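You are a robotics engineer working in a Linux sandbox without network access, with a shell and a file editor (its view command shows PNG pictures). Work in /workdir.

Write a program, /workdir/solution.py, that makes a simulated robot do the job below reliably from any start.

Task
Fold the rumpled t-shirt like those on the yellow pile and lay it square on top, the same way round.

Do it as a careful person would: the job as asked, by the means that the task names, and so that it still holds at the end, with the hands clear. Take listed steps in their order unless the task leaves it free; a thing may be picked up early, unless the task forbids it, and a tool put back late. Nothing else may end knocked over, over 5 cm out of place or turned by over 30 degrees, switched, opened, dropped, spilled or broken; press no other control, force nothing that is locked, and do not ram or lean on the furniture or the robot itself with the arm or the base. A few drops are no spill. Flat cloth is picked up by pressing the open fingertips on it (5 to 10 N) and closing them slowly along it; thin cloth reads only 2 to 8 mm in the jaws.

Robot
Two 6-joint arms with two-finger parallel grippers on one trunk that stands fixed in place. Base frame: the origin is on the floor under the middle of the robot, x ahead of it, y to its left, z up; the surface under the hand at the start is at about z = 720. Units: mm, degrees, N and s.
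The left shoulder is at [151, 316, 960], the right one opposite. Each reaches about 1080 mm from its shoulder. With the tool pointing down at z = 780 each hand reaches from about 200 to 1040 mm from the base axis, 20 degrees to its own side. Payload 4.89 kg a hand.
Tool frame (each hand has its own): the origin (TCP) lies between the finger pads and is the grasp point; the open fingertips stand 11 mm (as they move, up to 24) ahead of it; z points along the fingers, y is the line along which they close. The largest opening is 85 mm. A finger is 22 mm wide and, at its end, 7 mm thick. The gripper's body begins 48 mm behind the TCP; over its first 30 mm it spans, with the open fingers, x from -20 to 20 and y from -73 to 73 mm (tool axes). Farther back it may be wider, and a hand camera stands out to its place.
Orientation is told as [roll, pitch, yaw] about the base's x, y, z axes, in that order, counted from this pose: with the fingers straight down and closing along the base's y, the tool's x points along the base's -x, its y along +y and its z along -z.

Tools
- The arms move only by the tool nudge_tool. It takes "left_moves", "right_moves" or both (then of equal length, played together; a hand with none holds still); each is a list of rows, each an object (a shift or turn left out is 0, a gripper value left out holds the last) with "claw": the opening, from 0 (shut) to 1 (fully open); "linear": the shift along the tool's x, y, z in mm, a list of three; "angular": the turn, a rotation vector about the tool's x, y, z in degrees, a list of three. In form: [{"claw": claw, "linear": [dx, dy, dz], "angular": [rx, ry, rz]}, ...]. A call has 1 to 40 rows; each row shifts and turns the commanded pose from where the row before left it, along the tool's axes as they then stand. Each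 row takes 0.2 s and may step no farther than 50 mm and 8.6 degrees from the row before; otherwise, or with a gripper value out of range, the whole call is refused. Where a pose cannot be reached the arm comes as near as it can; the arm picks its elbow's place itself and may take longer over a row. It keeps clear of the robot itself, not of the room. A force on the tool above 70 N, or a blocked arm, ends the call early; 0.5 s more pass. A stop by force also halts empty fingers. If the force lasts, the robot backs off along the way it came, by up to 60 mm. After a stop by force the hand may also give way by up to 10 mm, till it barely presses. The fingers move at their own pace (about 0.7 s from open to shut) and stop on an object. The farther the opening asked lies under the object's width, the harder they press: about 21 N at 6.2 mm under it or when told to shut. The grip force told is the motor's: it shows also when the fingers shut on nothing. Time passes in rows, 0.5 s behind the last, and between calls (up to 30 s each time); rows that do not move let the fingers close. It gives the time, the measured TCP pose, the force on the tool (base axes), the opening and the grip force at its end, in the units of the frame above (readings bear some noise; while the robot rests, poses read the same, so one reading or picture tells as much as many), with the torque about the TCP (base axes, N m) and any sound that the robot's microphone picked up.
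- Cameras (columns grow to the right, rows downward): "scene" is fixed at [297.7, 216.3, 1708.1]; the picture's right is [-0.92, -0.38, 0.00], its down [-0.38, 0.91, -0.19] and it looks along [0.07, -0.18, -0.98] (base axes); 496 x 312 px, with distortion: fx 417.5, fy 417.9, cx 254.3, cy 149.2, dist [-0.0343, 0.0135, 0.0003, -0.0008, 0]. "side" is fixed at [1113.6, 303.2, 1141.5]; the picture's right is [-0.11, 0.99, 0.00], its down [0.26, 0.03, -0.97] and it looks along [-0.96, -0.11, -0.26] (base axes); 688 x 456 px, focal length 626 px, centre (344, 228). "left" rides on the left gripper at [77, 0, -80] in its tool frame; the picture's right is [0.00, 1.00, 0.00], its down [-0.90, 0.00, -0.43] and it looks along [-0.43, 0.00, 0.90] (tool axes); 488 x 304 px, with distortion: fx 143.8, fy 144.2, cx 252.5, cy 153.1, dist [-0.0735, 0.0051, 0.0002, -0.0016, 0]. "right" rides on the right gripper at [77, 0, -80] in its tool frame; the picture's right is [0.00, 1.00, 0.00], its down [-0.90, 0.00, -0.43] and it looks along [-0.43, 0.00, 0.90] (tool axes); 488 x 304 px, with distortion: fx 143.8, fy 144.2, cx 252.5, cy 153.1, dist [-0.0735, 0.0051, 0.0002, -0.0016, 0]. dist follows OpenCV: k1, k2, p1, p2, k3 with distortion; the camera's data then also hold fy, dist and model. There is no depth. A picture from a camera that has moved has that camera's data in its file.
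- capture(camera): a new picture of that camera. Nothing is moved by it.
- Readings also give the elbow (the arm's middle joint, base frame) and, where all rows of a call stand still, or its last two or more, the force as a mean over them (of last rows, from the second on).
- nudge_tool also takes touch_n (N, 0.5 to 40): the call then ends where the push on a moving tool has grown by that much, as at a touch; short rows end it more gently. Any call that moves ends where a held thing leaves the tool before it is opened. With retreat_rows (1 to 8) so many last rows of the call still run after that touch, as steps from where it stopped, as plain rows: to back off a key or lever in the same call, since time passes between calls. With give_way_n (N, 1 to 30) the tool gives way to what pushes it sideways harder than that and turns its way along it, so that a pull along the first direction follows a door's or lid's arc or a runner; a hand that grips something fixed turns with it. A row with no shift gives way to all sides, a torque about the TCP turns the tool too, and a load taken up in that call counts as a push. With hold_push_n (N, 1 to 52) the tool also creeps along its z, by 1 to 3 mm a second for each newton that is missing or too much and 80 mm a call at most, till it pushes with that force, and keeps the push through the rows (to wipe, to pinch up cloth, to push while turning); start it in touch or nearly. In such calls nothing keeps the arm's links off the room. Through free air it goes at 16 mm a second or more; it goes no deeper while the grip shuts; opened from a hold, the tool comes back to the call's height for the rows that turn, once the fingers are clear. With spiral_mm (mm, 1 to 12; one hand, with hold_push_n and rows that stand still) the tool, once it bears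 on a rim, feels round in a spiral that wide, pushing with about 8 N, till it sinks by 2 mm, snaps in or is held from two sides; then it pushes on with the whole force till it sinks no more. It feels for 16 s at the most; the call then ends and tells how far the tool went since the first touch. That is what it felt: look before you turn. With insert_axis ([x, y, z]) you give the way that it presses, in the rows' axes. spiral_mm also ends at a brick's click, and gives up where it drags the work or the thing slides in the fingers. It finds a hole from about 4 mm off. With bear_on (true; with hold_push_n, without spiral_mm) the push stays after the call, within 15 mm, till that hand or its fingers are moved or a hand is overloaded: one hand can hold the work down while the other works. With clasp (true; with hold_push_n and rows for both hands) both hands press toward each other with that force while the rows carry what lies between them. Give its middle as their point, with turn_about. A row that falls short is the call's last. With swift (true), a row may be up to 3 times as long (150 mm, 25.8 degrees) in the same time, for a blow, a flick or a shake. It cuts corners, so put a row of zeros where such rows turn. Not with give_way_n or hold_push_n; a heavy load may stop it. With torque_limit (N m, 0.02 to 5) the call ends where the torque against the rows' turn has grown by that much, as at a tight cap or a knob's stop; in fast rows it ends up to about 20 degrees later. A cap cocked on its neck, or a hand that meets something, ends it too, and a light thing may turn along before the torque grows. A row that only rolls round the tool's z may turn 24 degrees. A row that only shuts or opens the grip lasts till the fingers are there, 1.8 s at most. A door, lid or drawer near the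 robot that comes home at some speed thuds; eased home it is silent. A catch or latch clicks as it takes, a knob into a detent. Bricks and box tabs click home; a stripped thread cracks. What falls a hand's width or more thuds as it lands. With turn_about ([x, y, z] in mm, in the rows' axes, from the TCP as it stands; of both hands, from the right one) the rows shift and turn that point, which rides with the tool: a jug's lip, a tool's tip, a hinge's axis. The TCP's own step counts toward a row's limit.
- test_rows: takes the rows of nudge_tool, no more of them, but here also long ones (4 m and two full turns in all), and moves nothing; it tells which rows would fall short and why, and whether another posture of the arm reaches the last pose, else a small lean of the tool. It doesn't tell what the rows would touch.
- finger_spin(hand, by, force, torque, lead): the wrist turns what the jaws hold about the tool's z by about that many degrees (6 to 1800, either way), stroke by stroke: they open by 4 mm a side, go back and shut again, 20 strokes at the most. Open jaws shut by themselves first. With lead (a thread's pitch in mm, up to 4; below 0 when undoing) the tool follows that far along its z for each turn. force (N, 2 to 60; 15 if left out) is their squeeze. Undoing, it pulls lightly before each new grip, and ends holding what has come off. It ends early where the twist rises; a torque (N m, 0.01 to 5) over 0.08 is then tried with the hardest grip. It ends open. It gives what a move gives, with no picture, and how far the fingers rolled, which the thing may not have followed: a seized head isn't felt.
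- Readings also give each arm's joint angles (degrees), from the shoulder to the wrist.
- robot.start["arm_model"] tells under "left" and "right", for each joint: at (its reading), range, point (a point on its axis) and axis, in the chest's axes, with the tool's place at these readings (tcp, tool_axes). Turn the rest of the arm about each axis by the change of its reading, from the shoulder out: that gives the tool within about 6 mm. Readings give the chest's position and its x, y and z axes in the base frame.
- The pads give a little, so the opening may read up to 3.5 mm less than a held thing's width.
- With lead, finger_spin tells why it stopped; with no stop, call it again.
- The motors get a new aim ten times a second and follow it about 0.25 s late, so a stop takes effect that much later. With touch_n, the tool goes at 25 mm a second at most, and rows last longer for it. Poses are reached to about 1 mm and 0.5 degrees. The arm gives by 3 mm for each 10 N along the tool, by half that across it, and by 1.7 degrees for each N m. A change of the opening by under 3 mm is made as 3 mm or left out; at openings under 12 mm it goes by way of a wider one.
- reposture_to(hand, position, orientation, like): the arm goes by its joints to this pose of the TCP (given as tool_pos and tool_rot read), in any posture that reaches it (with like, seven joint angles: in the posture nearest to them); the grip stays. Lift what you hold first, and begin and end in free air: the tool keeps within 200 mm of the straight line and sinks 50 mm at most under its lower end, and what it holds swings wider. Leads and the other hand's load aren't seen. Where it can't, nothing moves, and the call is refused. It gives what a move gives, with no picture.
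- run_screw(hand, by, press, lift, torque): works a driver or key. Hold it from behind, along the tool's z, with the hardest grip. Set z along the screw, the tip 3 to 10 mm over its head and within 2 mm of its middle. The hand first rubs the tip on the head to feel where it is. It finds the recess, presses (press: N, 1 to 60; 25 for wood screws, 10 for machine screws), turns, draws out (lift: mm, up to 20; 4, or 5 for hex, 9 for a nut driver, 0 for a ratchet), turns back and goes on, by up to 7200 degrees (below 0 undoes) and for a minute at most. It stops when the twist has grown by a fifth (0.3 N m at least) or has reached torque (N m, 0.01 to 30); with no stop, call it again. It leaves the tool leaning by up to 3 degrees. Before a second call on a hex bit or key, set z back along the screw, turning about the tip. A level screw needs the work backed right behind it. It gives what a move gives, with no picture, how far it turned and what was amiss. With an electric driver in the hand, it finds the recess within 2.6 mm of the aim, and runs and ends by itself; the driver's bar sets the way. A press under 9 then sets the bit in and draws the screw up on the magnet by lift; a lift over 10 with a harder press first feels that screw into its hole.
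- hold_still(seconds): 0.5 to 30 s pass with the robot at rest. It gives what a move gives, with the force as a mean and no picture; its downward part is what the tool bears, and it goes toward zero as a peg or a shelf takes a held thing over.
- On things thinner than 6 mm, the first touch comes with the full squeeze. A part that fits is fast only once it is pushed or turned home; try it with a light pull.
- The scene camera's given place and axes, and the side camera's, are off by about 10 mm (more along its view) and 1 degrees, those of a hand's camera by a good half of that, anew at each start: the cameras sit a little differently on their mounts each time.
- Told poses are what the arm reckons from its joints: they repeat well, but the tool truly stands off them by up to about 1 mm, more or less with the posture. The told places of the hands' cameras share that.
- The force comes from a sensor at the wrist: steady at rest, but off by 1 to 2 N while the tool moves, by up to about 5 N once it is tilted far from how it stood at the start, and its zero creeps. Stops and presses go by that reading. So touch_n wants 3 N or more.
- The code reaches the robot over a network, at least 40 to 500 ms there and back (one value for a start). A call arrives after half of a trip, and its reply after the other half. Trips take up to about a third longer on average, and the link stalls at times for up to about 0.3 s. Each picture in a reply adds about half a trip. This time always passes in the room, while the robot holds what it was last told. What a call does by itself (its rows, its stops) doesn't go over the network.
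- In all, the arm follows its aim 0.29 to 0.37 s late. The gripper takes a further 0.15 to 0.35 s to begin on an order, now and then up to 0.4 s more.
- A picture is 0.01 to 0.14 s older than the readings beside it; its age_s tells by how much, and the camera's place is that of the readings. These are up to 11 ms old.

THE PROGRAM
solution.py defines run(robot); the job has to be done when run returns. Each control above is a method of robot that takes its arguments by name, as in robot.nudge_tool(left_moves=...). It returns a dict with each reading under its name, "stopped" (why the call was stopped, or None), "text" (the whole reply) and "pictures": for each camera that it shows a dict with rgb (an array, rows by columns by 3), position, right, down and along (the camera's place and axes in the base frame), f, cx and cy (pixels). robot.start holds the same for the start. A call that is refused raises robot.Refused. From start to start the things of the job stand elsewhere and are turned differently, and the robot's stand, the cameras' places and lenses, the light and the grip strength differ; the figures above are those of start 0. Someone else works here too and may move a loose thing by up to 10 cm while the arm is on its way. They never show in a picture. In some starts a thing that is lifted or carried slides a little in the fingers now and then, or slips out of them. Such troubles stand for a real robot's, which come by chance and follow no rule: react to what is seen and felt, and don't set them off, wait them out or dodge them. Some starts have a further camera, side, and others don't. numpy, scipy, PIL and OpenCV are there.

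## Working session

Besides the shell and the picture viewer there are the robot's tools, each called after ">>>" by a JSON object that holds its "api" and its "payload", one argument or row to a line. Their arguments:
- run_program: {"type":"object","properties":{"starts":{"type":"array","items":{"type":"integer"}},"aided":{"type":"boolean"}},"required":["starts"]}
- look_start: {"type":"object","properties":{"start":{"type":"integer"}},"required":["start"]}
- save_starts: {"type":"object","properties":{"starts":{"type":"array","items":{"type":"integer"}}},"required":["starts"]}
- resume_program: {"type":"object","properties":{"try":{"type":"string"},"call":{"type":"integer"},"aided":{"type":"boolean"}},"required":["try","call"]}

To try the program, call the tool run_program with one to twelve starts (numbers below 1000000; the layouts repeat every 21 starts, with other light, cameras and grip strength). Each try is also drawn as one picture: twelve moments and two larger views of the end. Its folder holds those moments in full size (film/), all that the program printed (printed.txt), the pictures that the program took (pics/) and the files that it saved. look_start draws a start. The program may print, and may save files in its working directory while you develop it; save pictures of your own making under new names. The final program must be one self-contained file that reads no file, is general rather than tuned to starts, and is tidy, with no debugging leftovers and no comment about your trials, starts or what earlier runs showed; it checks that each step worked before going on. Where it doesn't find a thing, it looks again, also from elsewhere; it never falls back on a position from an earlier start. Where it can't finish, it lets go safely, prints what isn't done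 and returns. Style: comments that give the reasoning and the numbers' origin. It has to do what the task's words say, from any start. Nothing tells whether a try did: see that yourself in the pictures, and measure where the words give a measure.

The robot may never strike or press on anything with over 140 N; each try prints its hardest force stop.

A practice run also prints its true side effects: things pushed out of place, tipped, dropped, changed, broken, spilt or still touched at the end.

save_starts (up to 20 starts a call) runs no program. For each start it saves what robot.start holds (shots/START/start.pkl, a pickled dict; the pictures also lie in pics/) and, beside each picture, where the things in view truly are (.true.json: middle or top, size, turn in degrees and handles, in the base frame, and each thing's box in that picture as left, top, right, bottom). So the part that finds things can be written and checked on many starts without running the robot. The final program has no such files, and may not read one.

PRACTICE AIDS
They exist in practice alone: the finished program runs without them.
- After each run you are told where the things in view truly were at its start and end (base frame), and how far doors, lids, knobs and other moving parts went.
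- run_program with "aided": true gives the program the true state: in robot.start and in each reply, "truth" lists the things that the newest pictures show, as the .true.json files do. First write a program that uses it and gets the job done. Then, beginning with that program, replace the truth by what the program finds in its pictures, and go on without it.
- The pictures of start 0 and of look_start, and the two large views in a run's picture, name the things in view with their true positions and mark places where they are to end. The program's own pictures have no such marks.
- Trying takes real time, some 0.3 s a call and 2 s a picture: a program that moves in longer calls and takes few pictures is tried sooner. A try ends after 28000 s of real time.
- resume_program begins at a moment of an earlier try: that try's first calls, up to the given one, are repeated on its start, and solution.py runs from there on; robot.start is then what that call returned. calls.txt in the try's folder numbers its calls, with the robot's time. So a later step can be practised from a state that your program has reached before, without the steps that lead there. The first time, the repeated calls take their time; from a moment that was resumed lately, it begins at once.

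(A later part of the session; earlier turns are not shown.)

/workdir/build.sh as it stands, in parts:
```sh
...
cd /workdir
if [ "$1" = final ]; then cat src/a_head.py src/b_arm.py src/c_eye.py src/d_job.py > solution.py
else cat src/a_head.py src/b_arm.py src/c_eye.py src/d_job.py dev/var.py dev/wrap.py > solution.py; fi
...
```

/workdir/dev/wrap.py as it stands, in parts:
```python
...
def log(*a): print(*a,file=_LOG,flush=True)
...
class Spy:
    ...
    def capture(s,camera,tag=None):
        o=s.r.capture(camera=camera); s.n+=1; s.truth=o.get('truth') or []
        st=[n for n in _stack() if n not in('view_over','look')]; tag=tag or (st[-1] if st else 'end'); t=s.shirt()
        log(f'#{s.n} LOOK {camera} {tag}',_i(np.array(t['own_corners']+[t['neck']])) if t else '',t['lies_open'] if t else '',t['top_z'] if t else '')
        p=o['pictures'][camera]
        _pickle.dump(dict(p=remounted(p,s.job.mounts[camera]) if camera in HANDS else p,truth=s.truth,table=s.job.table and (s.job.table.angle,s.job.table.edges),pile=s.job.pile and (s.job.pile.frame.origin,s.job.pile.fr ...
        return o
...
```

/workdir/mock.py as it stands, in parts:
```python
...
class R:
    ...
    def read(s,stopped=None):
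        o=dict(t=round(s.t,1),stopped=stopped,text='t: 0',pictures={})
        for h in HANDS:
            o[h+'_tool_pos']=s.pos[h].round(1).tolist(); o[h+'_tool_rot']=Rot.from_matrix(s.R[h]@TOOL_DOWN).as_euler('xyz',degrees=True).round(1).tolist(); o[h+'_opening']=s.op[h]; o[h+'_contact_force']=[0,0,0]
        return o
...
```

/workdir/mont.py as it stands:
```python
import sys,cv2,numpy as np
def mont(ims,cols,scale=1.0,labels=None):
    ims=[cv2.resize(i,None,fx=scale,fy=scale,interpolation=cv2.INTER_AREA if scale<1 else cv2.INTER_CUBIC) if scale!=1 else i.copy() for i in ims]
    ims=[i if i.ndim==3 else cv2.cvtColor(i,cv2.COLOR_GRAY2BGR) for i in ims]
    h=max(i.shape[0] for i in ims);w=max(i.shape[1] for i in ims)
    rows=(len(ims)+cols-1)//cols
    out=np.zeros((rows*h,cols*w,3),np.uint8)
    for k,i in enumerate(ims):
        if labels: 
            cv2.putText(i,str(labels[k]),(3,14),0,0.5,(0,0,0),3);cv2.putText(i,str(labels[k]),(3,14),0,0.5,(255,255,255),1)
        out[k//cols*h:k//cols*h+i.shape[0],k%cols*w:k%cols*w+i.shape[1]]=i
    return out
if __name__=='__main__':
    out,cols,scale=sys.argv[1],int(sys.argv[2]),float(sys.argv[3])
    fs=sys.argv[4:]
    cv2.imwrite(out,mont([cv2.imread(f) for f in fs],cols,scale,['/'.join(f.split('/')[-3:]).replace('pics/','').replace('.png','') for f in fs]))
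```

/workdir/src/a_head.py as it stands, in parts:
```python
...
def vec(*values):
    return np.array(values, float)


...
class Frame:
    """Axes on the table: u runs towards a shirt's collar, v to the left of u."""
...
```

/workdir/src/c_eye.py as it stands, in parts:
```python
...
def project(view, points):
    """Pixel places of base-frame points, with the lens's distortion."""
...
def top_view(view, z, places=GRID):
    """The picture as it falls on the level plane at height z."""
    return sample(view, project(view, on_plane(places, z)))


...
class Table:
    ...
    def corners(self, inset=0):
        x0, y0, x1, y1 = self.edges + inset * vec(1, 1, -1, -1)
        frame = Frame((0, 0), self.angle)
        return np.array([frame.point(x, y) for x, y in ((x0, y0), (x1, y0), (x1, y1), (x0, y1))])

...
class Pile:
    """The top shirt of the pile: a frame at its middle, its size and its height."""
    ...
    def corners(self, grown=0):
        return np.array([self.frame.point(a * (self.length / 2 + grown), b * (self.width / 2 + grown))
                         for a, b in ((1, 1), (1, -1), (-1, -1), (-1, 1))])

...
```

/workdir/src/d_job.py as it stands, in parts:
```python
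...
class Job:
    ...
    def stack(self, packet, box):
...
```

```bash
cd /workdir && for l in 0 2 3 5 13 14 10 6 7; do python3 mock.py $l $((l%2)) | tail -n +2; grep -E "SETBACK|Error" tmp/mock/log.txt | head -3; grep assign tmp/mock/log.txt | sed 's/.*<assign> (\([-0-9None]*\),.*/\1/' | tr '\n' ' '; echo; done; cut -c1-220 tmp/mock/log.txt | grep -v "^#" | tail -8
```

```text
0 {'mode': 'foot', 'sweep': 0, 'width': 40, 'inset': 20}
cpu 6.2 t 276
301 309 304 218 218 -90 7 7 83 83 93 47 74 18 
2 {'mode': 'collar', 'sweep': 0, 'width': 40, 'inset': 20}
cpu 6.5 t 277
301 309 281 -17 232 232 -85 14 14 73 73 64 46 76 49 
3 {'mode': 'foot', 'sweep': 1, 'width': 40, 'inset': 20}
cpu 5.8 t 245
301 309 299 205 205 220 220 89 89 76 8 
5 {'mode': 'hem', 'sweep': 1, 'width': 40, 'inset': 20}
cpu 4.8 t 245
301 309 295 205 205 220 220 90 67 76 72 
13 {'mode': 'foot', 'sweep': 1, 'width': 28, 'inset': 16}
cpu 5.6 t 247
301 291 294 226 226 213 213 64 165 76 79 
14 {'mode': 'hem', 'sweep': 1, 'width': 28, 'inset': 16}
cpu 6.7 t 279
301 321 283 238 238 -90 24 24 65 65 89 56 76 75 
10 {'mode': 'collar', 'sweep': 0, 'width': 28, 'inset': 16}
cpu 6.8 t 279
302 310 274 217 217 -90 31 31 55 55 87 42 76 63 
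6 {'mode': 'collar', 'sweep': 1, 'width': 40, 'inset': 20}
cpu 7.0 t 280
301 294 285 -16 249 249 -79 0 21 21 68 68 42 175 76 70 
7 {'mode': 'foot', 'sweep': 0, 'width': 28, 'inset': 16}
cpu 6.6 t 244
301 309 301 205 205 153 153 88 55 77 50 
  <assign> (153, {'right': ('[363,-157,724]', 90, '[713,-105,724]'), 'left': ('[363,157,724]', -90, '[740,207,724]')})
  <tauten> 330
  <hem> ('[742,49]', np.float64(174.9), 'spread', True, 'up', np.False_, 'ink', 0.0, 'area', 173388.0)
  <assign> (88, {'left': ('[711,-106,724]', -5, '[720,2,730]'), 'right': ('[352,-147,724]', -5, '[375,106,730]')})
  <assign> (55, {'left': ('[738,207,724]', -5, '[728,100,730]'), 'right': ('[392,312,724]', -5, '[369,59,730]')})
  <assign> (77, {'right': ('[719,-31,724]', 85, '[290,5,730]'), 'left': ('[733,133,724]', -95, '[303,169,730]')})
  <assign> (50, {'left': ('[495,156,724]', -95, '[408,-236,790]'), 'right': ('[480,-11,724]', 85, '[322,-380,790]')})
PILE []
```

>>> {"api": "run_program", "payload": {
  "starts": [0,1,2,3,5,6,7,9,10,13,14,19],
  "aided": true
}}

```text
start 0: the program ran to its end; ended at 476 s after 150 calls; force stops 0; side effects: none; picture: runs/008_start0/film.png
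truly, at the start (base frame, mm): tour t-shirt middle [374.0, 290.0, 757.0], its own corners (two of the hem, then the upper outer ends) [[342.0, 212.0, 722.0], [350.0, 305.0, 722.0], [476.0, 278.0, 721.0], [286.0, 255.0, 721.0]], the middle of its top edge [464.0, 356.0, 727.0], 17% lying open
truly, at the end (base frame, mm): tour t-shirt middle [333.0, -320.0, 793.0], its own corners (two of the hem, then the upper outer ends) [[446.0, -239.0, 789.0], [466.0, -347.0, 791.0], [345.0, -343.0, 790.0], [351.0, -273.0, 801.0]], the middle of its top edge [458.0, -312.0, 787.0], 27% lying open; folded tour t-shirt middle [370.0, -327.0, 772.0], turned -76.0 degrees; folded tour t-shirt middle [370.0, -322.0, 751.0], turned -75.0 degrees; folded tour t-shirt middle [377.0, -326.0, 730.0], turned -77.0 degrees
0 {'mode': 'foot', 'sweep': 0, 'width': 40, 'inset': 20}
Setback: stopped in row 1 (right hand): the held thing left the tool; the commanded pose is now the measured one
Setback: stopped in row 2 (left hand): the held thing left the tool; the commanded pose is now the measured one
Setback: stopped in row 15 (left hand): the arm was blocked (arm near the other arm); the commanded pose is now the measured one

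start 1: the program ran to its end; ended at 529 s after 174 calls; force stops 0; side effects: none; picture: runs/008_start1/film.png
truly, at the start (base frame, mm): tour t-shirt middle [443.0, 213.0, 757.0], its own corners (two of the hem, then the upper outer ends) [[469.0, 132.0, 722.0], [416.0, 208.0, 722.0], [530.0, 268.0, 721.0], [398.0, 129.0, 721.0]], the middle of its top edge [471.0, 320.0, 727.0], 17% lying open
truly, at the end (base frame, mm): tour t-shirt middle [432.0, -271.0, 765.0], its own corners (two of the hem, then the upper outer ends) [[613.0, -320.0, 799.0], [586.0, -432.0, 797.0], [385.0, -200.0, 735.0], [344.0, -222.0, 737.0]], the middle of its top edge [305.0, -147.0, 722.0], 42% lying open; folded tour t-shirt middle [483.0, -344.0, 772.0], turned -92.0 degrees; folded tour t-shirt middle [480.0, -343.0, 751.0], turned -90.0 degrees; folded tour t-shirt middle [486.0, -350.0, 730.0], turned -93.0 degrees
1 {'mode': 'hem', 'sweep': 0, 'width': 40, 'inset': 20}
Setback: the arms cannot reach the shirt
Setback: stopped in row 16 (right hand): the arm was blocked; the commanded pose is now the measured one

start 2: the program ran to its end; ended at 427 s after 190 calls; force stops 1, the hardest at 70 N; side effects: ts shirt on the floor; picture: runs/008_start2/film.png
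truly, at the start (base frame, mm): tour t-shirt middle [391.0, 261.0, 757.0], its own corners (two of the hem, then the upper outer ends) [[372.0, 179.0, 722.0], [365.0, 272.0, 722.0], [494.0, 265.0, 721.0], [310.0, 213.0, 721.0]], the middle of its top edge [469.0, 340.0, 727.0], 17% lying open
truly, at the end (base frame, mm): tour t-shirt middle [670.0, 488.0, 38.0], its own corners (two of the hem, then the upper outer ends) [[555.0, 562.0, 8.0], [608.0, 574.0, 46.0], [636.0, 511.0, 122.0], [771.0, 467.0, 11.0]], the middle of its top edge [795.0, 409.0, 8.0], 18% lying open; folded tour t-shirt middle [484.0, -311.0, 751.0], turned -80.0 degrees; folded tour t-shirt middle [479.0, -330.0, 772.0], turned -75.0 degrees; folded tour t-shirt middle [491.0, -316.0, 730.0], turned -83.0 degrees
2 {'mode': 'collar', 'sweep': 0, 'width': 40, 'inset': 20}
Setback: stopped in row 11 (right hand): the force on the tool passed its limit at 70 N (the readings are from after the stop); the commanded pose is now the measured one
Setback: out of reach
Setback: out of reach
Setback: out of reach
Setback: out of reach
Setback: out of reach
Setback: out of reach
Setback: out of reach
Setback: out of reach
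Setback: out of reach
Setback: out of reach
Setback: out of reach
Setback: out of reach
Setback: out of reach
Setback: out of reach
Setback: out of reach
Setback: out of reach
Setback: out of reach
Setback: out of reach
Setback: out of reach
Setback: out of reach
Setback: out of reach
Setback: out of reach
Setback: out of reach
Setback: out of reach
Setback: out of reach
Setback: out of reach
Setback: out of reach
Setback: out of reach
Setback: out of reach
Setback: out of reach
Setback: out of reach
Setback: out of reach
Setback: out of reach
Setback: out of reach
Setback: out of reach
Setback: out of reach
Setback: out of reach
Setback: out of reach
Setback: out of reach
Setback: out of reach
Setback: out of reach
Setback: out of reach
Setback: out of reach
Setback: out of reach
Setback: out of reach
Setback: out of reach
Setback: out of reach
Setback: out of reach
Setback: out of reach
Setback: out of reach
Setback: out of reach
Setback: out of reach
Setback: out of reach
Setback: out of reach
Setback: out of reach
Setback: out of reach
Setback: out of reach
Setback: out of reach
Setback: out of reach
Setback: out of reach
Setback: out of reach

start 3: the program ran to its end; ended at 499 s after 166 calls; force stops 0; side effects: none; picture: runs/008_start3/film.png
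truly, at the start (base frame, mm): tour t-shirt middle [361.0, 186.0, 757.0], its own corners (two of the hem, then the upper outer ends) [[363.0, 101.0, 722.0], [333.0, 190.0, 722.0], [459.0, 216.0, 721.0], [295.0, 119.0, 721.0]], the middle of its top edge [417.0, 282.0, 727.0], 17% lying open
truly, at the end (base frame, mm): tour t-shirt middle [415.0, -412.0, 795.0], its own corners (two of the hem, then the upper outer ends) [[493.0, -306.0, 794.0], [536.0, -410.0, 791.0], [459.0, -449.0, 800.0], [430.0, -372.0, 805.0]], the middle of its top edge [539.0, -396.0, 789.0], 27% lying open; folded tour t-shirt middle [450.0, -401.0, 772.0], turned -72.0 degrees; folded tour t-shirt middle [448.0, -400.0, 751.0], turned -71.0 degrees; folded tour t-shirt middle [456.0, -401.0, 730.0], turned -74.0 degrees
3 {'mode': 'foot', 'sweep': 1, 'width': 40, 'inset': 20}
Setback: no diagonal found
Setback: out of reach

start 5: the program ran to its end; ended at 339 s after 115 calls; force stops 0; side effects: none; picture: runs/008_start5/film.png
truly, at the start (base frame, mm): tour t-shirt middle [449.0, 206.0, 757.0], its own corners (two of the hem, then the upper outer ends) [[416.0, 127.0, 722.0], [426.0, 220.0, 722.0], [551.0, 192.0, 721.0], [361.0, 171.0, 721.0]], the middle of its top edge [540.0, 270.0, 727.0], 17% lying open
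truly, at the end (base frame, mm): tour t-shirt middle [498.0, -374.0, 799.0], its own corners (two of the hem, then the upper outer ends) [[651.0, -418.0, 795.0], [466.0, -294.0, 837.0], [445.0, -471.0, 791.0], [398.0, -355.0, 789.0]], the middle of its top edge [477.0, -493.0, 751.0], 25% lying open; folded tour t-shirt middle [525.0, -384.0, 772.0], turned -121.0 degrees; folded tour t-shirt middle [523.0, -379.0, 751.0], turned -120.0 degrees; folded tour t-shirt middle [525.0, -387.0, 730.0], turned -123.0 degrees
5 {'mode': 'hem', 'sweep': 1, 'width': 40, 'inset': 20}

start 6: the program ran to its end; ended at 427 s after 121 calls; force stops 0; side effects: none; picture: runs/008_start6/film.png
truly, at the start (base frame, mm): tour t-shirt middle [413.0, 205.0, 757.0], its own corners (two of the hem, then the upper outer ends) [[370.0, 131.0, 722.0], [391.0, 222.0, 722.0], [512.0, 179.0, 721.0], [321.0, 182.0, 721.0]], the middle of its top edge [510.0, 258.0, 727.0], 17% lying open; folded tour t-shirt middle [467.0, -296.0, 772.0], turned -92.0 degrees; folded tour t-shirt middle [464.0, -297.0, 751.0], turned -91.0 degrees
truly, at the end (base frame, mm): tour t-shirt middle [589.0, -167.0, 752.0], its own corners (two of the hem, then the upper outer ends) [[564.0, -121.0, 722.0], [539.0, -281.0, 784.0], [564.0, -349.0, 783.0], [554.0, 39.0, 721.0]], the middle of its top edge [575.0, -150.0, 722.0], 31% lying open; folded tour t-shirt middle [467.0, -296.0, 772.0], turned -92.0 degrees; folded tour t-shirt middle [464.0, -297.0, 751.0], turned -91.0 degrees; folded tour t-shirt middle [470.0, -305.0, 730.0], turned -94.0 degrees
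6 {'mode': 'collar', 'sweep': 1, 'width': 40, 'inset': 20}
Setback: the arms cannot reach the shirt
Setback: the arms cannot reach the shirt
Setback: the arms cannot reach the shirt
Setback: the arms cannot reach the shirt
Setback: the arms cannot reach the shirt
Setback: the arms cannot reach the shirt
Setback: the arms cannot reach the shirt
Setback: the arms cannot reach the shirt
Setback: the arms cannot reach the shirt
Setback: the arms cannot reach the shirt
Setback: the arms cannot reach the shirt
Setback: the arms cannot reach the shirt
Setback: the arms cannot reach the shirt
Setback: the arms cannot reach the shirt
Setback: the arms cannot reach the shirt
Setback: the arms cannot reach the shirt
Setback: the arms cannot reach the shirt
Setback: the arms cannot reach the shirt
Setback: the arms cannot reach the shirt
Setback: the arms cannot reach the shirt
Setback: the arms cannot reach the shirt
Setback: the arms cannot reach the shirt
Setback: the arms cannot reach the shirt
Setback: the arms cannot reach the shirt
Setback: the arms cannot reach the shirt
Setback: the arms cannot reach the shirt
Setback: the arms cannot reach the shirt
Setback: the arms cannot reach the shirt
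Setback: the arms cannot reach the shirt

start 7: the program ran to its end; ended at 275 s after 95 calls; force stops 0; side effects: none; picture: runs/008_start7/film.png
truly, at the start (base frame, mm): tour t-shirt middle [353.0, 209.0, 757.0], its own corners (two of the hem, then the upper outer ends) [[331.0, 127.0, 722.0], [327.0, 220.0, 722.0], [456.0, 209.0, 721.0], [270.0, 163.0, 721.0]], the middle of its top edge [434.0, 284.0, 727.0], 17% lying open
truly, at the end (base frame, mm): tour t-shirt middle [453.0, -365.0, 794.0], its own corners (two of the hem, then the upper outer ends) [[590.0, -360.0, 789.0], [467.0, -507.0, 772.0], [505.0, -415.0, 787.0], [503.0, -373.0, 800.0]], the middle of its top edge [561.0, -425.0, 781.0], 32% lying open; folded tour t-shirt middle [456.0, -363.0, 772.0], turned -121.0 degrees; folded tour t-shirt middle [454.0, -358.0, 751.0], turned -120.0 degrees; folded tour t-shirt middle [457.0, -366.0, 730.0], turned -123.0 degrees
7 {'mode': 'foot', 'sweep': 0, 'width': 28, 'inset': 16}

start 9: the program ran to its end; ended at 499 s after 162 calls; force stops 0; side effects: none; picture: runs/008_start9/film.png
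truly, at the start (base frame, mm): tour t-shirt middle [375.0, 189.0, 757.0], its own corners (two of the hem, then the upper outer ends) [[382.0, 104.0, 722.0], [347.0, 190.0, 722.0], [471.0, 224.0, 721.0], [313.0, 117.0, 721.0]], the middle of its top edge [425.0, 288.0, 727.0], 17% lying open
truly, at the end (base frame, mm): tour t-shirt middle [437.0, -327.0, 758.0], its own corners (two of the hem, then the upper outer ends) [[661.0, -318.0, 728.0], [568.0, -500.0, 803.0], [321.0, -273.0, 726.0], [390.0, -236.0, 729.0]], the middle of its top edge [289.0, -217.0, 722.0], 47% lying open; folded tour t-shirt middle [508.0, -397.0, 772.0], turned -108.0 degrees; folded tour t-shirt middle [505.0, -401.0, 751.0], turned -107.0 degrees; folded tour t-shirt middle [499.0, -403.0, 730.0], turned -110.0 degrees
9 {'mode': 'hem', 'sweep': 0, 'width': 28, 'inset': 16}
Setback: no diagonal found

start 10: the program ran to its end; ended at 433 s after 124 calls; force stops 0; side effects: none; picture: runs/008_start10/film.png
truly, at the start (base frame, mm): tour t-shirt middle [363.0, 360.0, 757.0], its own corners (two of the hem, then the upper outer ends) [[332.0, 282.0, 722.0], [339.0, 374.0, 722.0], [465.0, 349.0, 721.0], [276.0, 325.0, 721.0]], the middle of its top edge [453.0, 426.0, 727.0], 17% lying open; folded tour t-shirt middle [417.0, -288.0, 772.0], turned -90.0 degrees
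truly, at the end (base frame, mm): tour t-shirt middle [539.0, -182.0, 765.0], its own corners (two of the hem, then the upper outer ends) [[514.0, -191.0, 794.0], [549.0, -135.0, 721.0], [562.0, 38.0, 725.0], [535.0, -266.0, 780.0]], the middle of its top edge [535.0, -126.0, 723.0], 27% lying open; folded tour t-shirt middle [417.0, -289.0, 772.0], turned -90.0 degrees; folded tour t-shirt middle [416.0, -288.0, 751.0], turned -89.0 degrees; folded tour t-shirt middle [421.0, -295.0, 730.0], turned -92.0 degrees
10 {'mode': 'collar', 'sweep': 0, 'width': 28, 'inset': 16}
Setback: the arms cannot reach the shirt
Setback: the arms cannot reach the shirt
Setback: the arms cannot reach the shirt
Setback: the arms cannot reach the shirt
Setback: the arms cannot reach the shirt
Setback: the arms cannot reach the shirt
Setback: the arms cannot reach the shirt
Setback: the arms cannot reach the shirt
Setback: the arms cannot reach the shirt
Setback: the arms cannot reach the shirt
Setback: the arms cannot reach the shirt
Setback: the arms cannot reach the shirt
Setback: the arms cannot reach the shirt
Setback: the arms cannot reach the shirt
Setback: the arms cannot reach the shirt
Setback: the arms cannot reach the shirt
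Setback: the arms cannot reach the shirt
Setback: the arms cannot reach the shirt
Setback: the arms cannot reach the shirt
Setback: the arms cannot reach the shirt
Setback: the arms cannot reach the shirt
Setback: the arms cannot reach the shirt
Setback: the arms cannot reach the shirt
Setback: the arms cannot reach the shirt
Setback: the arms cannot reach the shirt
Setback: the arms cannot reach the shirt
Setback: the arms cannot reach the shirt
Setback: the arms cannot reach the shirt
Setback: the arms cannot reach the shirt
Setback: the arms cannot reach the shirt
Setback: the arms cannot reach the shirt
Setback: the arms cannot reach the shirt
Setback: the arms cannot reach the shirt

start 13: the program ran to its end; ended at 479 s after 130 calls; force stops 0; side effects: none; picture: runs/008_start13/film.png
truly, at the start (base frame, mm): tour t-shirt middle [400.0, 193.0, 757.0], its own corners (two of the hem, then the upper outer ends) [[412.0, 109.0, 722.0], [372.0, 194.0, 722.0], [495.0, 233.0, 721.0], [342.0, 119.0, 721.0]], the middle of its top edge [446.0, 295.0, 727.0], 17% lying open
truly, at the end (base frame, mm): tour t-shirt middle [601.0, -225.0, 771.0], its own corners (two of the hem, then the upper outer ends) [[587.0, -413.0, 784.0], [543.0, -223.0, 726.0], [652.0, 25.0, 730.0], [590.0, -317.0, 783.0]], the middle of its top edge [644.0, -209.0, 724.0], 25% lying open; folded tour t-shirt middle [501.0, -318.0, 772.0], turned -115.0 degrees; folded tour t-shirt middle [498.0, -316.0, 751.0], turned -114.0 degrees; folded tour t-shirt middle [501.0, -321.0, 730.0], turned -116.0 degrees
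13 {'mode': 'foot', 'sweep': 1, 'width': 28, 'inset': 16}
Setback: the arms cannot reach the shirt
Setback: the arms cannot reach the shirt
Setback: the arms cannot reach the shirt
Setback: the arms cannot reach the shirt
Setback: the arms cannot reach the shirt
Setback: the arms cannot reach the shirt
Setback: the arms cannot reach the shirt
Setback: the arms cannot reach the shirt
Setback: the arms cannot reach the shirt
Setback: the arms cannot reach the shirt
Setback: the arms cannot reach the shirt
Setback: the arms cannot reach the shirt
Setback: the arms cannot reach the shirt
Setback: the arms cannot reach the shirt
Setback: the arms cannot reach the shirt
Setback: the arms cannot reach the shirt
Setback: the arms cannot reach the shirt
Setback: the arms cannot reach the shirt
Setback: the arms cannot reach the shirt
Setback: the arms cannot reach the shirt
Setback: the arms cannot reach the shirt
Setback: the arms cannot reach the shirt
Setback: the arms cannot reach the shirt
Setback: the arms cannot reach the shirt
Setback: the arms cannot reach the shirt
Setback: the arms cannot reach the shirt
Setback: the arms cannot reach the shirt
Setback: the arms cannot reach the shirt
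Setback: the arms cannot reach the shirt

start 14: the program ran to its end; ended at 431 s after 144 calls; force stops 2, the hardest at 98 N; side effects: ts pile tipped; ts pile tipped; ts pile on the floor; ts pile on the floor; ts pile was pushed out of place; ts pile was pushed out of place; picture: runs/008_start14/film.png
truly, at the start (base frame, mm): tour t-shirt middle [370.0, 214.0, 757.0], its own corners (two of the hem, then the upper outer ends) [[332.0, 138.0, 722.0], [347.0, 230.0, 722.0], [471.0, 193.0, 721.0], [280.0, 186.0, 721.0]], the middle of its top edge [465.0, 272.0, 727.0], 17% lying open; folded tour t-shirt middle [528.0, -330.0, 772.0], turned -113.0 degrees; folded tour t-shirt middle [526.0, -330.0, 751.0], turned -112.0 degrees
truly, at the end (base frame, mm): tour t-shirt middle [559.0, 106.0, 725.0], its own corners (two of the hem, then the upper outer ends) [[381.0, 360.0, 734.0], [718.0, 357.0, 734.0], [717.0, -49.0, 736.0], [357.0, 14.0, 721.0]], the middle of its top edge [571.0, -108.0, 722.0], 91% lying open
14 {'mode': 'hem', 'sweep': 1, 'width': 28, 'inset': 16}
Setback: stopped in row 9 (right hand): the force on the tool passed its limit at 98 N (the readings are from after the stop); the commanded pose is now the measured one
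Setback: stopped in row 3 (right hand): the force on the tool passed its limit at 70 N (the readings are from after the stop); the commanded pose is now the measured one
Setback: the shirt is not spread out

start 19: the program ran to its end; ended at 438 s after 141 calls; force stops 0; side effects: none; picture: runs/008_start19/film.png
truly, at the start (base frame, mm): tour t-shirt middle [478.0, 193.0, 757.0], its own corners (two of the hem, then the upper outer ends) [[491.0, 109.0, 722.0], [450.0, 193.0, 722.0], [572.0, 235.0, 721.0], [421.0, 118.0, 721.0]], the middle of its top edge [521.0, 296.0, 727.0], 17% lying open
truly, at the end (base frame, mm): tour t-shirt middle [537.0, 29.0, 727.0], its own corners (two of the hem, then the upper outer ends) [[780.0, 69.0, 739.0], [776.0, 24.0, 729.0], [395.0, 51.0, 726.0], [409.0, 69.0, 737.0]], the middle of its top edge [323.0, 5.0, 722.0], 51% lying open; folded tour t-shirt middle [441.0, -379.0, 772.0], turned -82.0 degrees; folded tour t-shirt middle [441.0, -373.0, 751.0], turned -81.0 degrees; folded tour t-shirt middle [449.0, -378.0, 730.0], turned -84.0 degrees
19 {'mode': 'collar', 'sweep': 1, 'width': 28, 'inset': 16}
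Setback: the arms cannot reach the shirt
Setback: the arms cannot reach the shirt
Setback: the arms cannot reach the shirt
Setback: the arms cannot reach the shirt
Setback: the arms cannot reach the shirt
Setback: the arms cannot reach the shirt
Setback: the arms cannot reach the shirt
Setback: the arms cannot reach the shirt
Setback: the arms cannot reach the shirt
Setback: the arms cannot reach the shirt
Setback: the arms cannot reach the shirt
Setback: the arms cannot reach the shirt
Setback: a pinch took no cloth
```

```bash
cd /workdir && cat > v.py <<'E'
# usage: v.py out cols scale mode files...   mode: o (ortho) | raw | z (zoom on shirt) | p (zoom on pile)
import sys,pickle,cv2,numpy as np
exec(''.join(open('/workdir/src/'+f).read() for f in('a_head.py','b_arm.py','c_eye.py')))
from mont import mont
out,cols,scale,mode=sys.argv[1],int(sys.argv[2]),float(sys.argv[3]),sys.argv[4]
ims=[];labs=[]
for f in sys.argv[5:]:
    d=pickle.load(open(f,'rb'));p=d['p']
    t=[x for x in d.get('truth') or [] if x['name']=='tour t-shirt']
    pts=np.array(t[0]['own_corners']+[t[0]['neck']]) if t else []
    if mode=='raw':
        im=p['rgb'][...,::-1].copy(); uv=project(p,pts) if len(pts) else []
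    else:
        z=722;c=vec(560,20);r=(380,480);res=2
        if mode=='z': c=vec(*t[0]['centre'][:2]) if t else c; r=(290,290); res=1.5
        if mode=='p': c=d['pile'][0]; r=(190,190); res=1; z=790
        X,Y=np.meshgrid(np.arange(c[0]+r[0],c[0]-r[0],-res),np.arange(c[1]+r[1],c[1]-r[1],-res),indexing='ij')
        im=top_view(p,z,np.stack([X,Y],-1)).clip(0,255).astype(np.uint8)[...,::-1].copy()
        px=lambda q:((Y[0,0]-q[1])/res,(X[0,0]-q[0])/res)
        uv=[px(q) for q in pts]
        if mode=='p':
            P=Pile(Frame(*d['pile'][:2]),*d['pile'][2:]); cv2.polylines(im,[np.array([px(q) for q in P.corners()],np.int32)],True,(0,0,255),1)
    for q,n in zip(uv,'HHSSN'): cv2.putText(im,n,(int(q[0])-4,int(q[1])+4),0,0.4,(255,0,0),1)
    ims.append(im);labs.append(f.replace('runs/','').replace('start','s').replace('.pkl','').replace('look_','').replace('_left','').replace('_right',''))
cv2.imwrite(out,mont(ims,cols,scale,labs))
E
cat > sumlog.py <<'E'
import sys,re
for f in sys.argv[1:]:
    out=[];last=None;t=0;n=0
    for l in open(f+'/log.txt'):
        m=re.match(r'#(\d+) (\S+)\[\d+\] t=([\d.]+)',l)
        if m: t=int(float(m[3]));n=m[1]
        x=None
        if '<tauten>' in l: x='T'+l.split()[1]
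        elif 'SETBACK' in l: x=f'!{n}@{t}:'+l.split('SETBACK')[1].strip()[:70]
        elif '<hem> (' in l: x='HEM(%s,%s)'%('S' if re.search(r"'spread', (np\.)?True",l) else '-','up' if re.search(r"'up', (np\.)?True",l) else 'dn')+f'@{t}'
        elif '<sleeves> [' in l: x='SL'
        elif '<sleeves> None' in l: x='?'
        elif 'LOOK' in l and l.split()[3] not in('flatten','survey','find_pile','take_lowest'): x=l.split()[3]
        if x and x!=last: out.append(x)
        if x: last=x
    print(f.split('start')[1],' '.join(out)[:700],f'END@{t}')
E
python3 sumlog.py runs/008_start*; grep -h "<survey>" runs/008_start*/log.txt | sed 's/np.float64//g' | cut -c10-200; grep -h "^PILE" runs/008_start*/log.txt | cut -c1-80
```

```text
0 ? T465 T587 SL !47@125:stopped in row 1 (right hand): the held thing left the tool; the comma TSETBACK T602 SL !65@189:stopped in row 2 (left hand): the held thing left the tool; the comman TSETBACK T551 T568 HEM(-,up)@265 T348 HEM(-,up)@297 T342 HEM(S,dn)@331 T355 HEM(S,dn)@366 fold_up !145@466:stopped in row 15 (left hand): the arm was blocked (arm near the other end oblique END@476
1 ? T446 T472 T514 T570 SL T527 HEM(-,up)@213 T349 HEM(S,up)@244 T362 !92@271:stopped in row 16 (right hand): the arm was blocked; the commanded pos ? T515 T586 SL T538 HEM(-,up)@389 T344 HEM(S,dn)@419 fold_up end oblique END@528
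10 ? end oblique END@432
13 ? T459 T454 end oblique END@478
14 ? T446 T584 SL T543 HEM(-,up)@134 T352 HEM(S,up)@165 T350 !70@194:stopped in row 9 (right hand): the force on the tool passed its limit  ? !75@205:stopped in row 3 (right hand): the force on the tool passed its limit  ? T485 T537 T577 SL T552 HEM(-,up)@360 T347 HEM(S,up)@393 T347 end oblique END@431
19 ? T475 T599 SL T535 HEM(-,up)@282 T351 HEM(S,up)@313 T344 HEM(S,dn)@346 T348 HEM(S,dn)@380 fold_up !136@429:a pinch took no cloth end oblique END@437
2 ? T485 T565 T583 !48@120:stopped in row 11 (right hand): the force on the tool passed its limit SL T505 HEM(-,dn)@157 !65@175:out of reach !66@178:out of reach !67@179:out of reach !68@182:out of reach !69@183:out of reach !70@186:out of reach !71@187:out of reach !72@190:out of reach !73@191:out of reach !74@194:out of reach !75@195:out of reach !76@198:out of reach !77@199:out of reach !78@202:out of reach !79@204:out of reach !80@206:out of reach !81@208:out of reach !82@210:out of reach !83@212:out of reach !84@214:out of reach !85@216:out of reach !86@218:out of reach !87@220:out of reach !88@222:out of reach !89@224:out of reach !90@226:out of reach !91@228:out of reach !92@230:out of  END@426
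3 ? T410 T507 T540 T546 T553 T592 SL T520 HEM(-,up)@293 T341 HEM(-,up)@326 T340 HEM(S,dn)@363 T347 HEM(S,dn)@398 fold_up !161@487:out of reach end oblique END@498
5 ? T435 T581 SL T538 HEM(-,up)@139 T341 HEM(S,up)@167 T362 HEM(S,dn)@201 T342 HEM(S,dn)@240 fold_up end oblique END@338
6 ? T385 end oblique END@426
7 ? T472 T591 SL T534 HEM(-,up)@137 T348 HEM(S,dn)@168 fold_up end oblique END@275
9 ? T405 T463 T500 T541 T539 T594 SL T535 HEM(-,up)@245 T345 HEM(S,up)@281 T347 HEM(S,dn)@316 T361 HEM(-,dn)@355 T349 HEM(S,dn)@386 fold_up end oblique END@498
> ((0.1), '[178,-810,880,440]', {'left': [-0.4, -0.1, -0.1, -0.8, 4.5, -4.2], 'right': [-0.7, 0.0, -0.3, -2.9, -6.9, 0.8]}, 'pile', '[368,-327]', (13.8), 231, 209, (776.0))
> ((-0.1), '[228,-886,932,439]', {'left': [-0.4, 0.2, 0.0, -0.8, 2.6, -13.5], 'right': [-0.5, -0.4, -0.3, 2.6, 8.8, -1.7]}, 'pile', '[482,-340]', (-2.2), 232, 211, (776.0))
> ((0.3), '[179,-870,882,486]', {'left': [0.4, 0.2, 0.0, -5.7, 8.0, -3.5], 'right': [-0.4, -0.4, 0.0, -0.6, 6.9, 1.5]}, 'pile', '[417,-287]', (-1.0), 232, 212, (774.0))
> ((0.0), '[177,-909,880,341]', {'left': [-0.1, -0.1, -0.0, -2.0, 1.3, 4.0], 'right': [-0.0, -0.4, -0.3, 4.1, 1.0, 0.6]}, 'pile', '[497,-316]', (-25.7), 229, 207, (778.0))
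> ((0.0), '[229,-812,933,438]', {'left': [0.1, 0.2, -0.0, 5.5, 2.3, 6.9], 'right': [0.1, 0.1, -0.6, 3.2, 1.4, 4.4]}, 'pile', '[527,-331]', (-23.9), 231, 209, (776.0))
> ((-0.0), '[227,-856,929,391]', {'left': [0.7, 0.3, -0.2, 1.2, -1.7, 5.7], 'right': [0.6, 0.1, 0.3, 5.2, -4.0, -3.8]}, 'pile', '[436,-378]', (7.2), 229, 208, (776.0))
> ((0.0), '[229,-858,930,388]', {'left': [0.8, -0.0, -0.2, -0.6, 5.7, -5.9], 'right': [-0.1, 0.1, -0.5, -6.2, 7.0, 2.7]}, 'pile', '[481,-317]', (7.8), 232, 211, (774.0))
> ((-0.0), '[230,-858,932,389]', {'left': [0.2, -0.1, -0.2, 0.3, 7.1, 4.1], 'right': [-0.0, -0.1, 0.4, 8.6, 0.7, 2.1]}, 'pile', '[449,-403]', (17.3), 231, 209, (774.0))
> ((-0.1), '[230,-859,932,390]', {'left': [0.6, -0.1, 0.7, -3.2, 6.5, -4.4], 'right': [0.2, 0.6, 0.4, 4.2, 4.9, -4.3]}, 'pile', '[525,-383]', (-32.0), 231, 210, (776.0))
> ((0.1), '[179,-911,881,339]', {'left': [-0.2, -0.2, -0.7, 2.3, 2.4, -0.4], 'right': [-0.3, 0.3, -0.3, -0.2, 3.0, -4.9]}, 'pile', '[466,-295]', (-3.2), 231, 211, (776.0))
> ((-0.4), '[152,-856,831,393]', {'left': [0.2, 0.0, 0.4, 0.9, -2.1, 2.8], 'right': [-0.0, 0.3, 0.4, 2.0, -0.3, -2.6]}, 'pile', '[455,-363]', (-32.4), 230, 209, (776.0))
> ((0.2), '[177,-913,880,337]', {'left': [0.2, -0.0, -0.0, 1.5, 10.4, -0.8], 'right': [-0.3, -0.5, -0.5, -1.2, 5.8, 3.1]}, 'pile', '[495,-394]', (-19.1), 231, 210, (774.0))
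PILE [('[370,-327,772]', -76.0), ('[370,-322,751]', -75.0), ('[377,-326,730]', -
PILE [('[483,-344,772]', -92.0), ('[480,-343,751]', -90.0), ('[486,-350,730]', -
PILE [('[417,-289,772]', -90.0), ('[416,-288,751]', -89.0), ('[421,-295,730]', -
PILE [('[501,-318,772]', -115.0), ('[498,-316,751]', -114.0), ('[501,-321,730]',
PILE [('[401,-554,730]', -151.0)]
PILE [('[441,-379,772]', -82.0), ('[441,-373,751]', -81.0), ('[449,-378,730]', -
PILE [('[479,-330,772]', -75.0), ('[484,-311,751]', -80.0), ('[491,-316,730]', -
PILE [('[450,-401,772]', -72.0), ('[448,-400,751]', -71.0), ('[456,-401,730]', -
PILE [('[525,-384,772]', -121.0), ('[523,-379,751]', -120.0), ('[525,-387,730]',
PILE [('[467,-296,772]', -92.0), ('[464,-297,751]', -91.0), ('[470,-305,730]', -
PILE [('[456,-363,772]', -121.0), ('[454,-358,751]', -120.0), ('[457,-366,730]',
PILE [('[508,-397,772]', -108.0), ('[505,-401,751]', -107.0), ('[499,-403,730]',
```

```bash
cd /workdir && for s in 1 5 14 9; do ls runs/008_start$s/look_*flatten* | tail -n +2 | head -6; done > tmp/fl.txt; python3 v.py tmp/a.png 6 0.55 o $(cat tmp/fl.txt); for s in 6 10; do grep -A7 -m1 "take_lowest.move\|take_lowest\.move" runs/008_start$s/log.txt | cut -c1-200 | head -3; grep -B3 -A3 -m1 "assign> (-\|assign> (None" runs/008_start$s/log.txt | cut -c1-220; done; python3 v.py tmp/b.png 5 0.66 o $(for s in 6 10 13 19 1; do ls runs/008_start$s/look_*take_lowest* | head -3; done)
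```

```text
#22 lay_by_diagonal.take_lowest.move[35] t=45.9 w=189  l:[547,308,952][0,0,-45] o5.2 F[0,0,0] r:[608,-151,1010][0,10,0] o85.2 F[0,0,-1]
#23 LOOK right take_lowest [[503,241,725],[534,59,722],[567,22,727],[563,299,921],[597,258,723]] 0.2 952.0
  <assign> (187, {'right': ('[560,30,724]', 90, '[560,30,724]')})
#30 lay_by_diagonal.release.move[8] t=66.6 w=444  l:[444,356,1114][0,0,-90] o70.0 F[0,0,0]
#31 lay_by_diagonal.take_lowest.move[37] t=75.8 w=537  l:[608,185,1007][0,10,0] o85.2 F[0,0,0] r:[545,-276,954][0,0,45] o6.8 F[0,0,0]
#32 LOOK left take_lowest [[533,-144,722],[549,-270,887],[541,-284,939],[613,61,725],[565,-191,746]] 0.22 955.0
  <assign> (-1810, {'left': ('[639,-701,724]', -90, '[639,-701,724]')})
#33 recover.release.move[6] t=79.5 w=570  l:[608,183,1048][0,10,0] o70.0 F[-1,0,0]
  <place> ('[690,35]', -15)
#34 lay_by_diagonal.take_lowest.move[36] t=88.6 w=664  l:[607,183,1007][0,10,0] o85.2 F[-1,0,0] r:[546,-275,955][0,0,45] o6.8 F[0,0,0]
#22 lay_by_diagonal.take_lowest.move[31] t=48.2 w=179  l:[586,219,1007][0,10,0] o85.1 F[0,1,0] r:[524,-239,955][0,0,45] o5.1 F[-1,0,0]
#23 LOOK left take_lowest [[529,-237,925],[598,-126,721],[502,-24,721],[529,-260,784],[577,-179,721]] 0.18 970.0
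  <assign> (-1318, {'left': ('[615,-657,724]', -90, '[615,-657,724]')})
  <place> ('[675,110]', 0)
#22 lay_by_diagonal.take_lowest.move[31] t=48.2 w=179  l:[586,219,1007][0,10,0] o85.1 F[0,1,0] r:[524,-239,955][0,0,45] o5.1 F[-1,0,0]
#23 LOOK left take_lowest [[529,-237,925],[598,-126,721],[502,-24,721],[529,-260,784],[577,-179,721]] 0.18 970.0
  <assign> (-1318, {'left': ('[615,-657,724]', -90, '[615,-657,724]')})
#24 recover.release.move[6] t=51.1 w=208  l:[587,220,1047][0,10,0] o70.4 F[0,0,0]
  <place> ('[675,110]', 0)
#25 lay_by_diagonal.take_lowest.move[35] t=59.3 w=296  l:[588,220,1008][0,10,0] o85.1 F[0,0,-1] r:[525,-240,954][0,0,45] o5.1 F[0,0,0]
```

View /workdir/tmp/a.png

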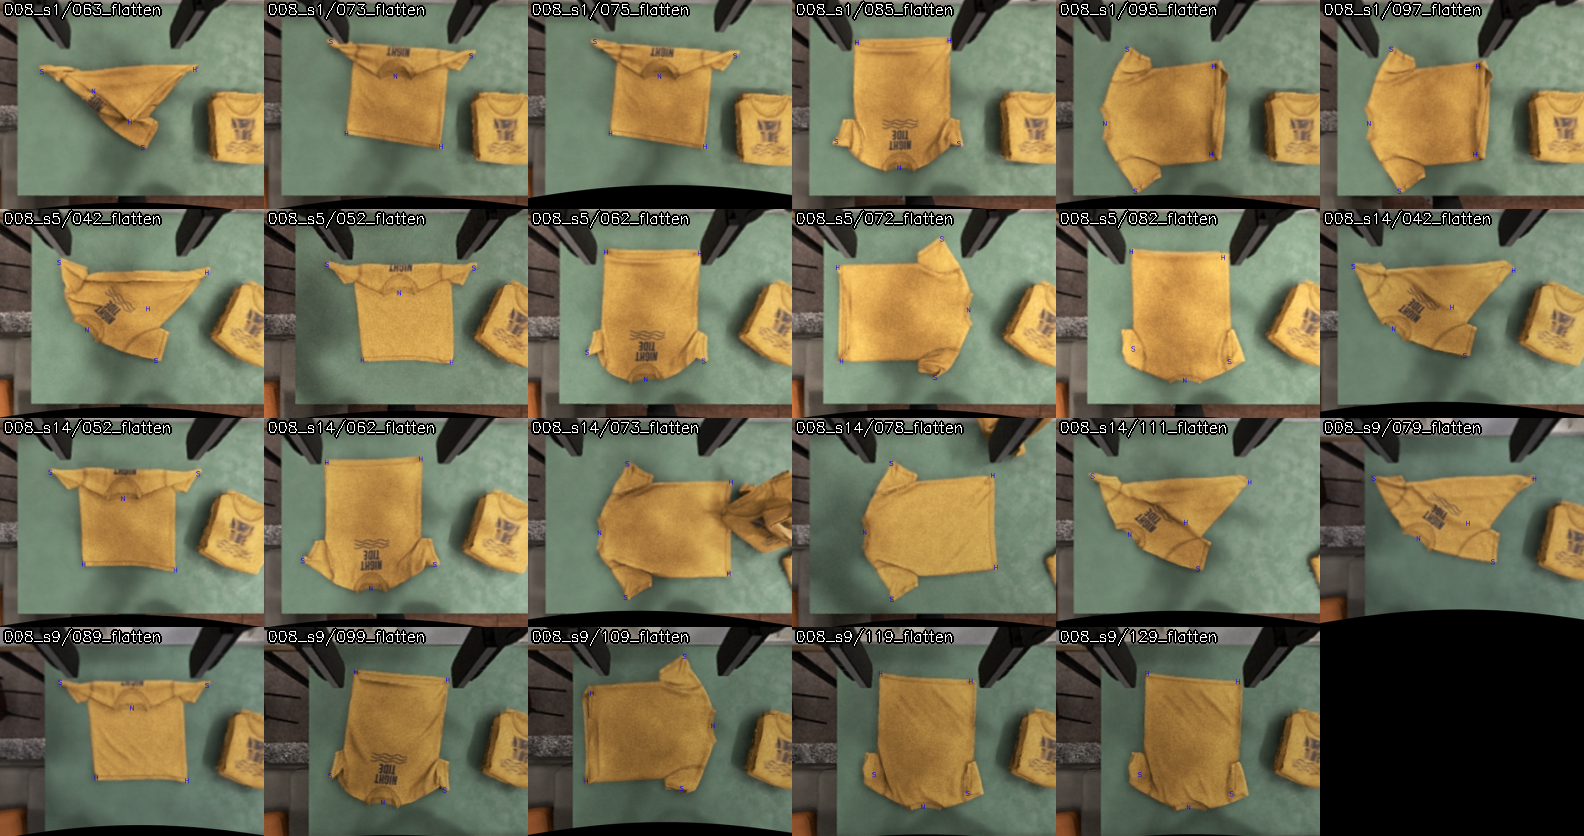

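View /workdir/tmp/b.png

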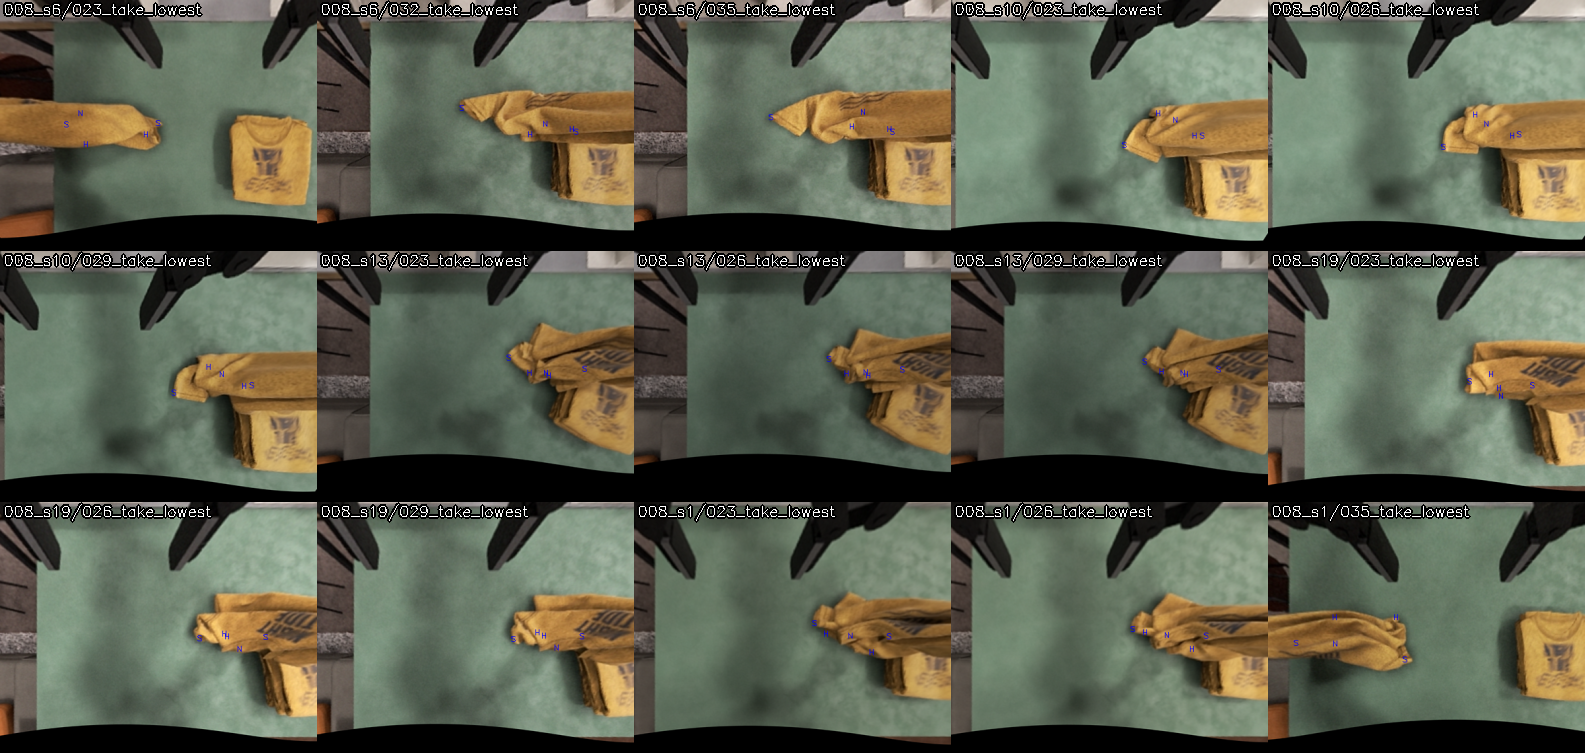

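```bash
cd /workdir && L=""; for s in 0 3 7 1 5 9 19; do L="$L $(ls runs/008_start$s/look_*flatten* | tail -1) $(ls runs/008_start$s/look_*fold_up* | awk '{a[NR]=$0} END{for(i=1;i<=NR;i++) print a[i]}' | python3 -c "
import sys
f=[l.strip() for l in sys.stdin]; n=[int(x.split('look_')[1][:3]) for x in f]
k=[x for i,x in enumerate(f) if i==len(f)-1 or n[i+1]-n[i]>3]
k+=k[-1:]*3; print(*k[:3])")"; done; python3 v.py tmp/a.png 4 0.8 z $(echo $L | cut -d' ' -f1-16);  python3 v.py tmp/b.png 4 0.8 z $(echo $L | cut -d' ' -f17-); python3 v.py tmp/c.png 3 1 p $(for s in 0 3 7 1 5 9; do ls runs/008_start$s/look_*end_* | tail -1; done)
```

```text
(no output)
```

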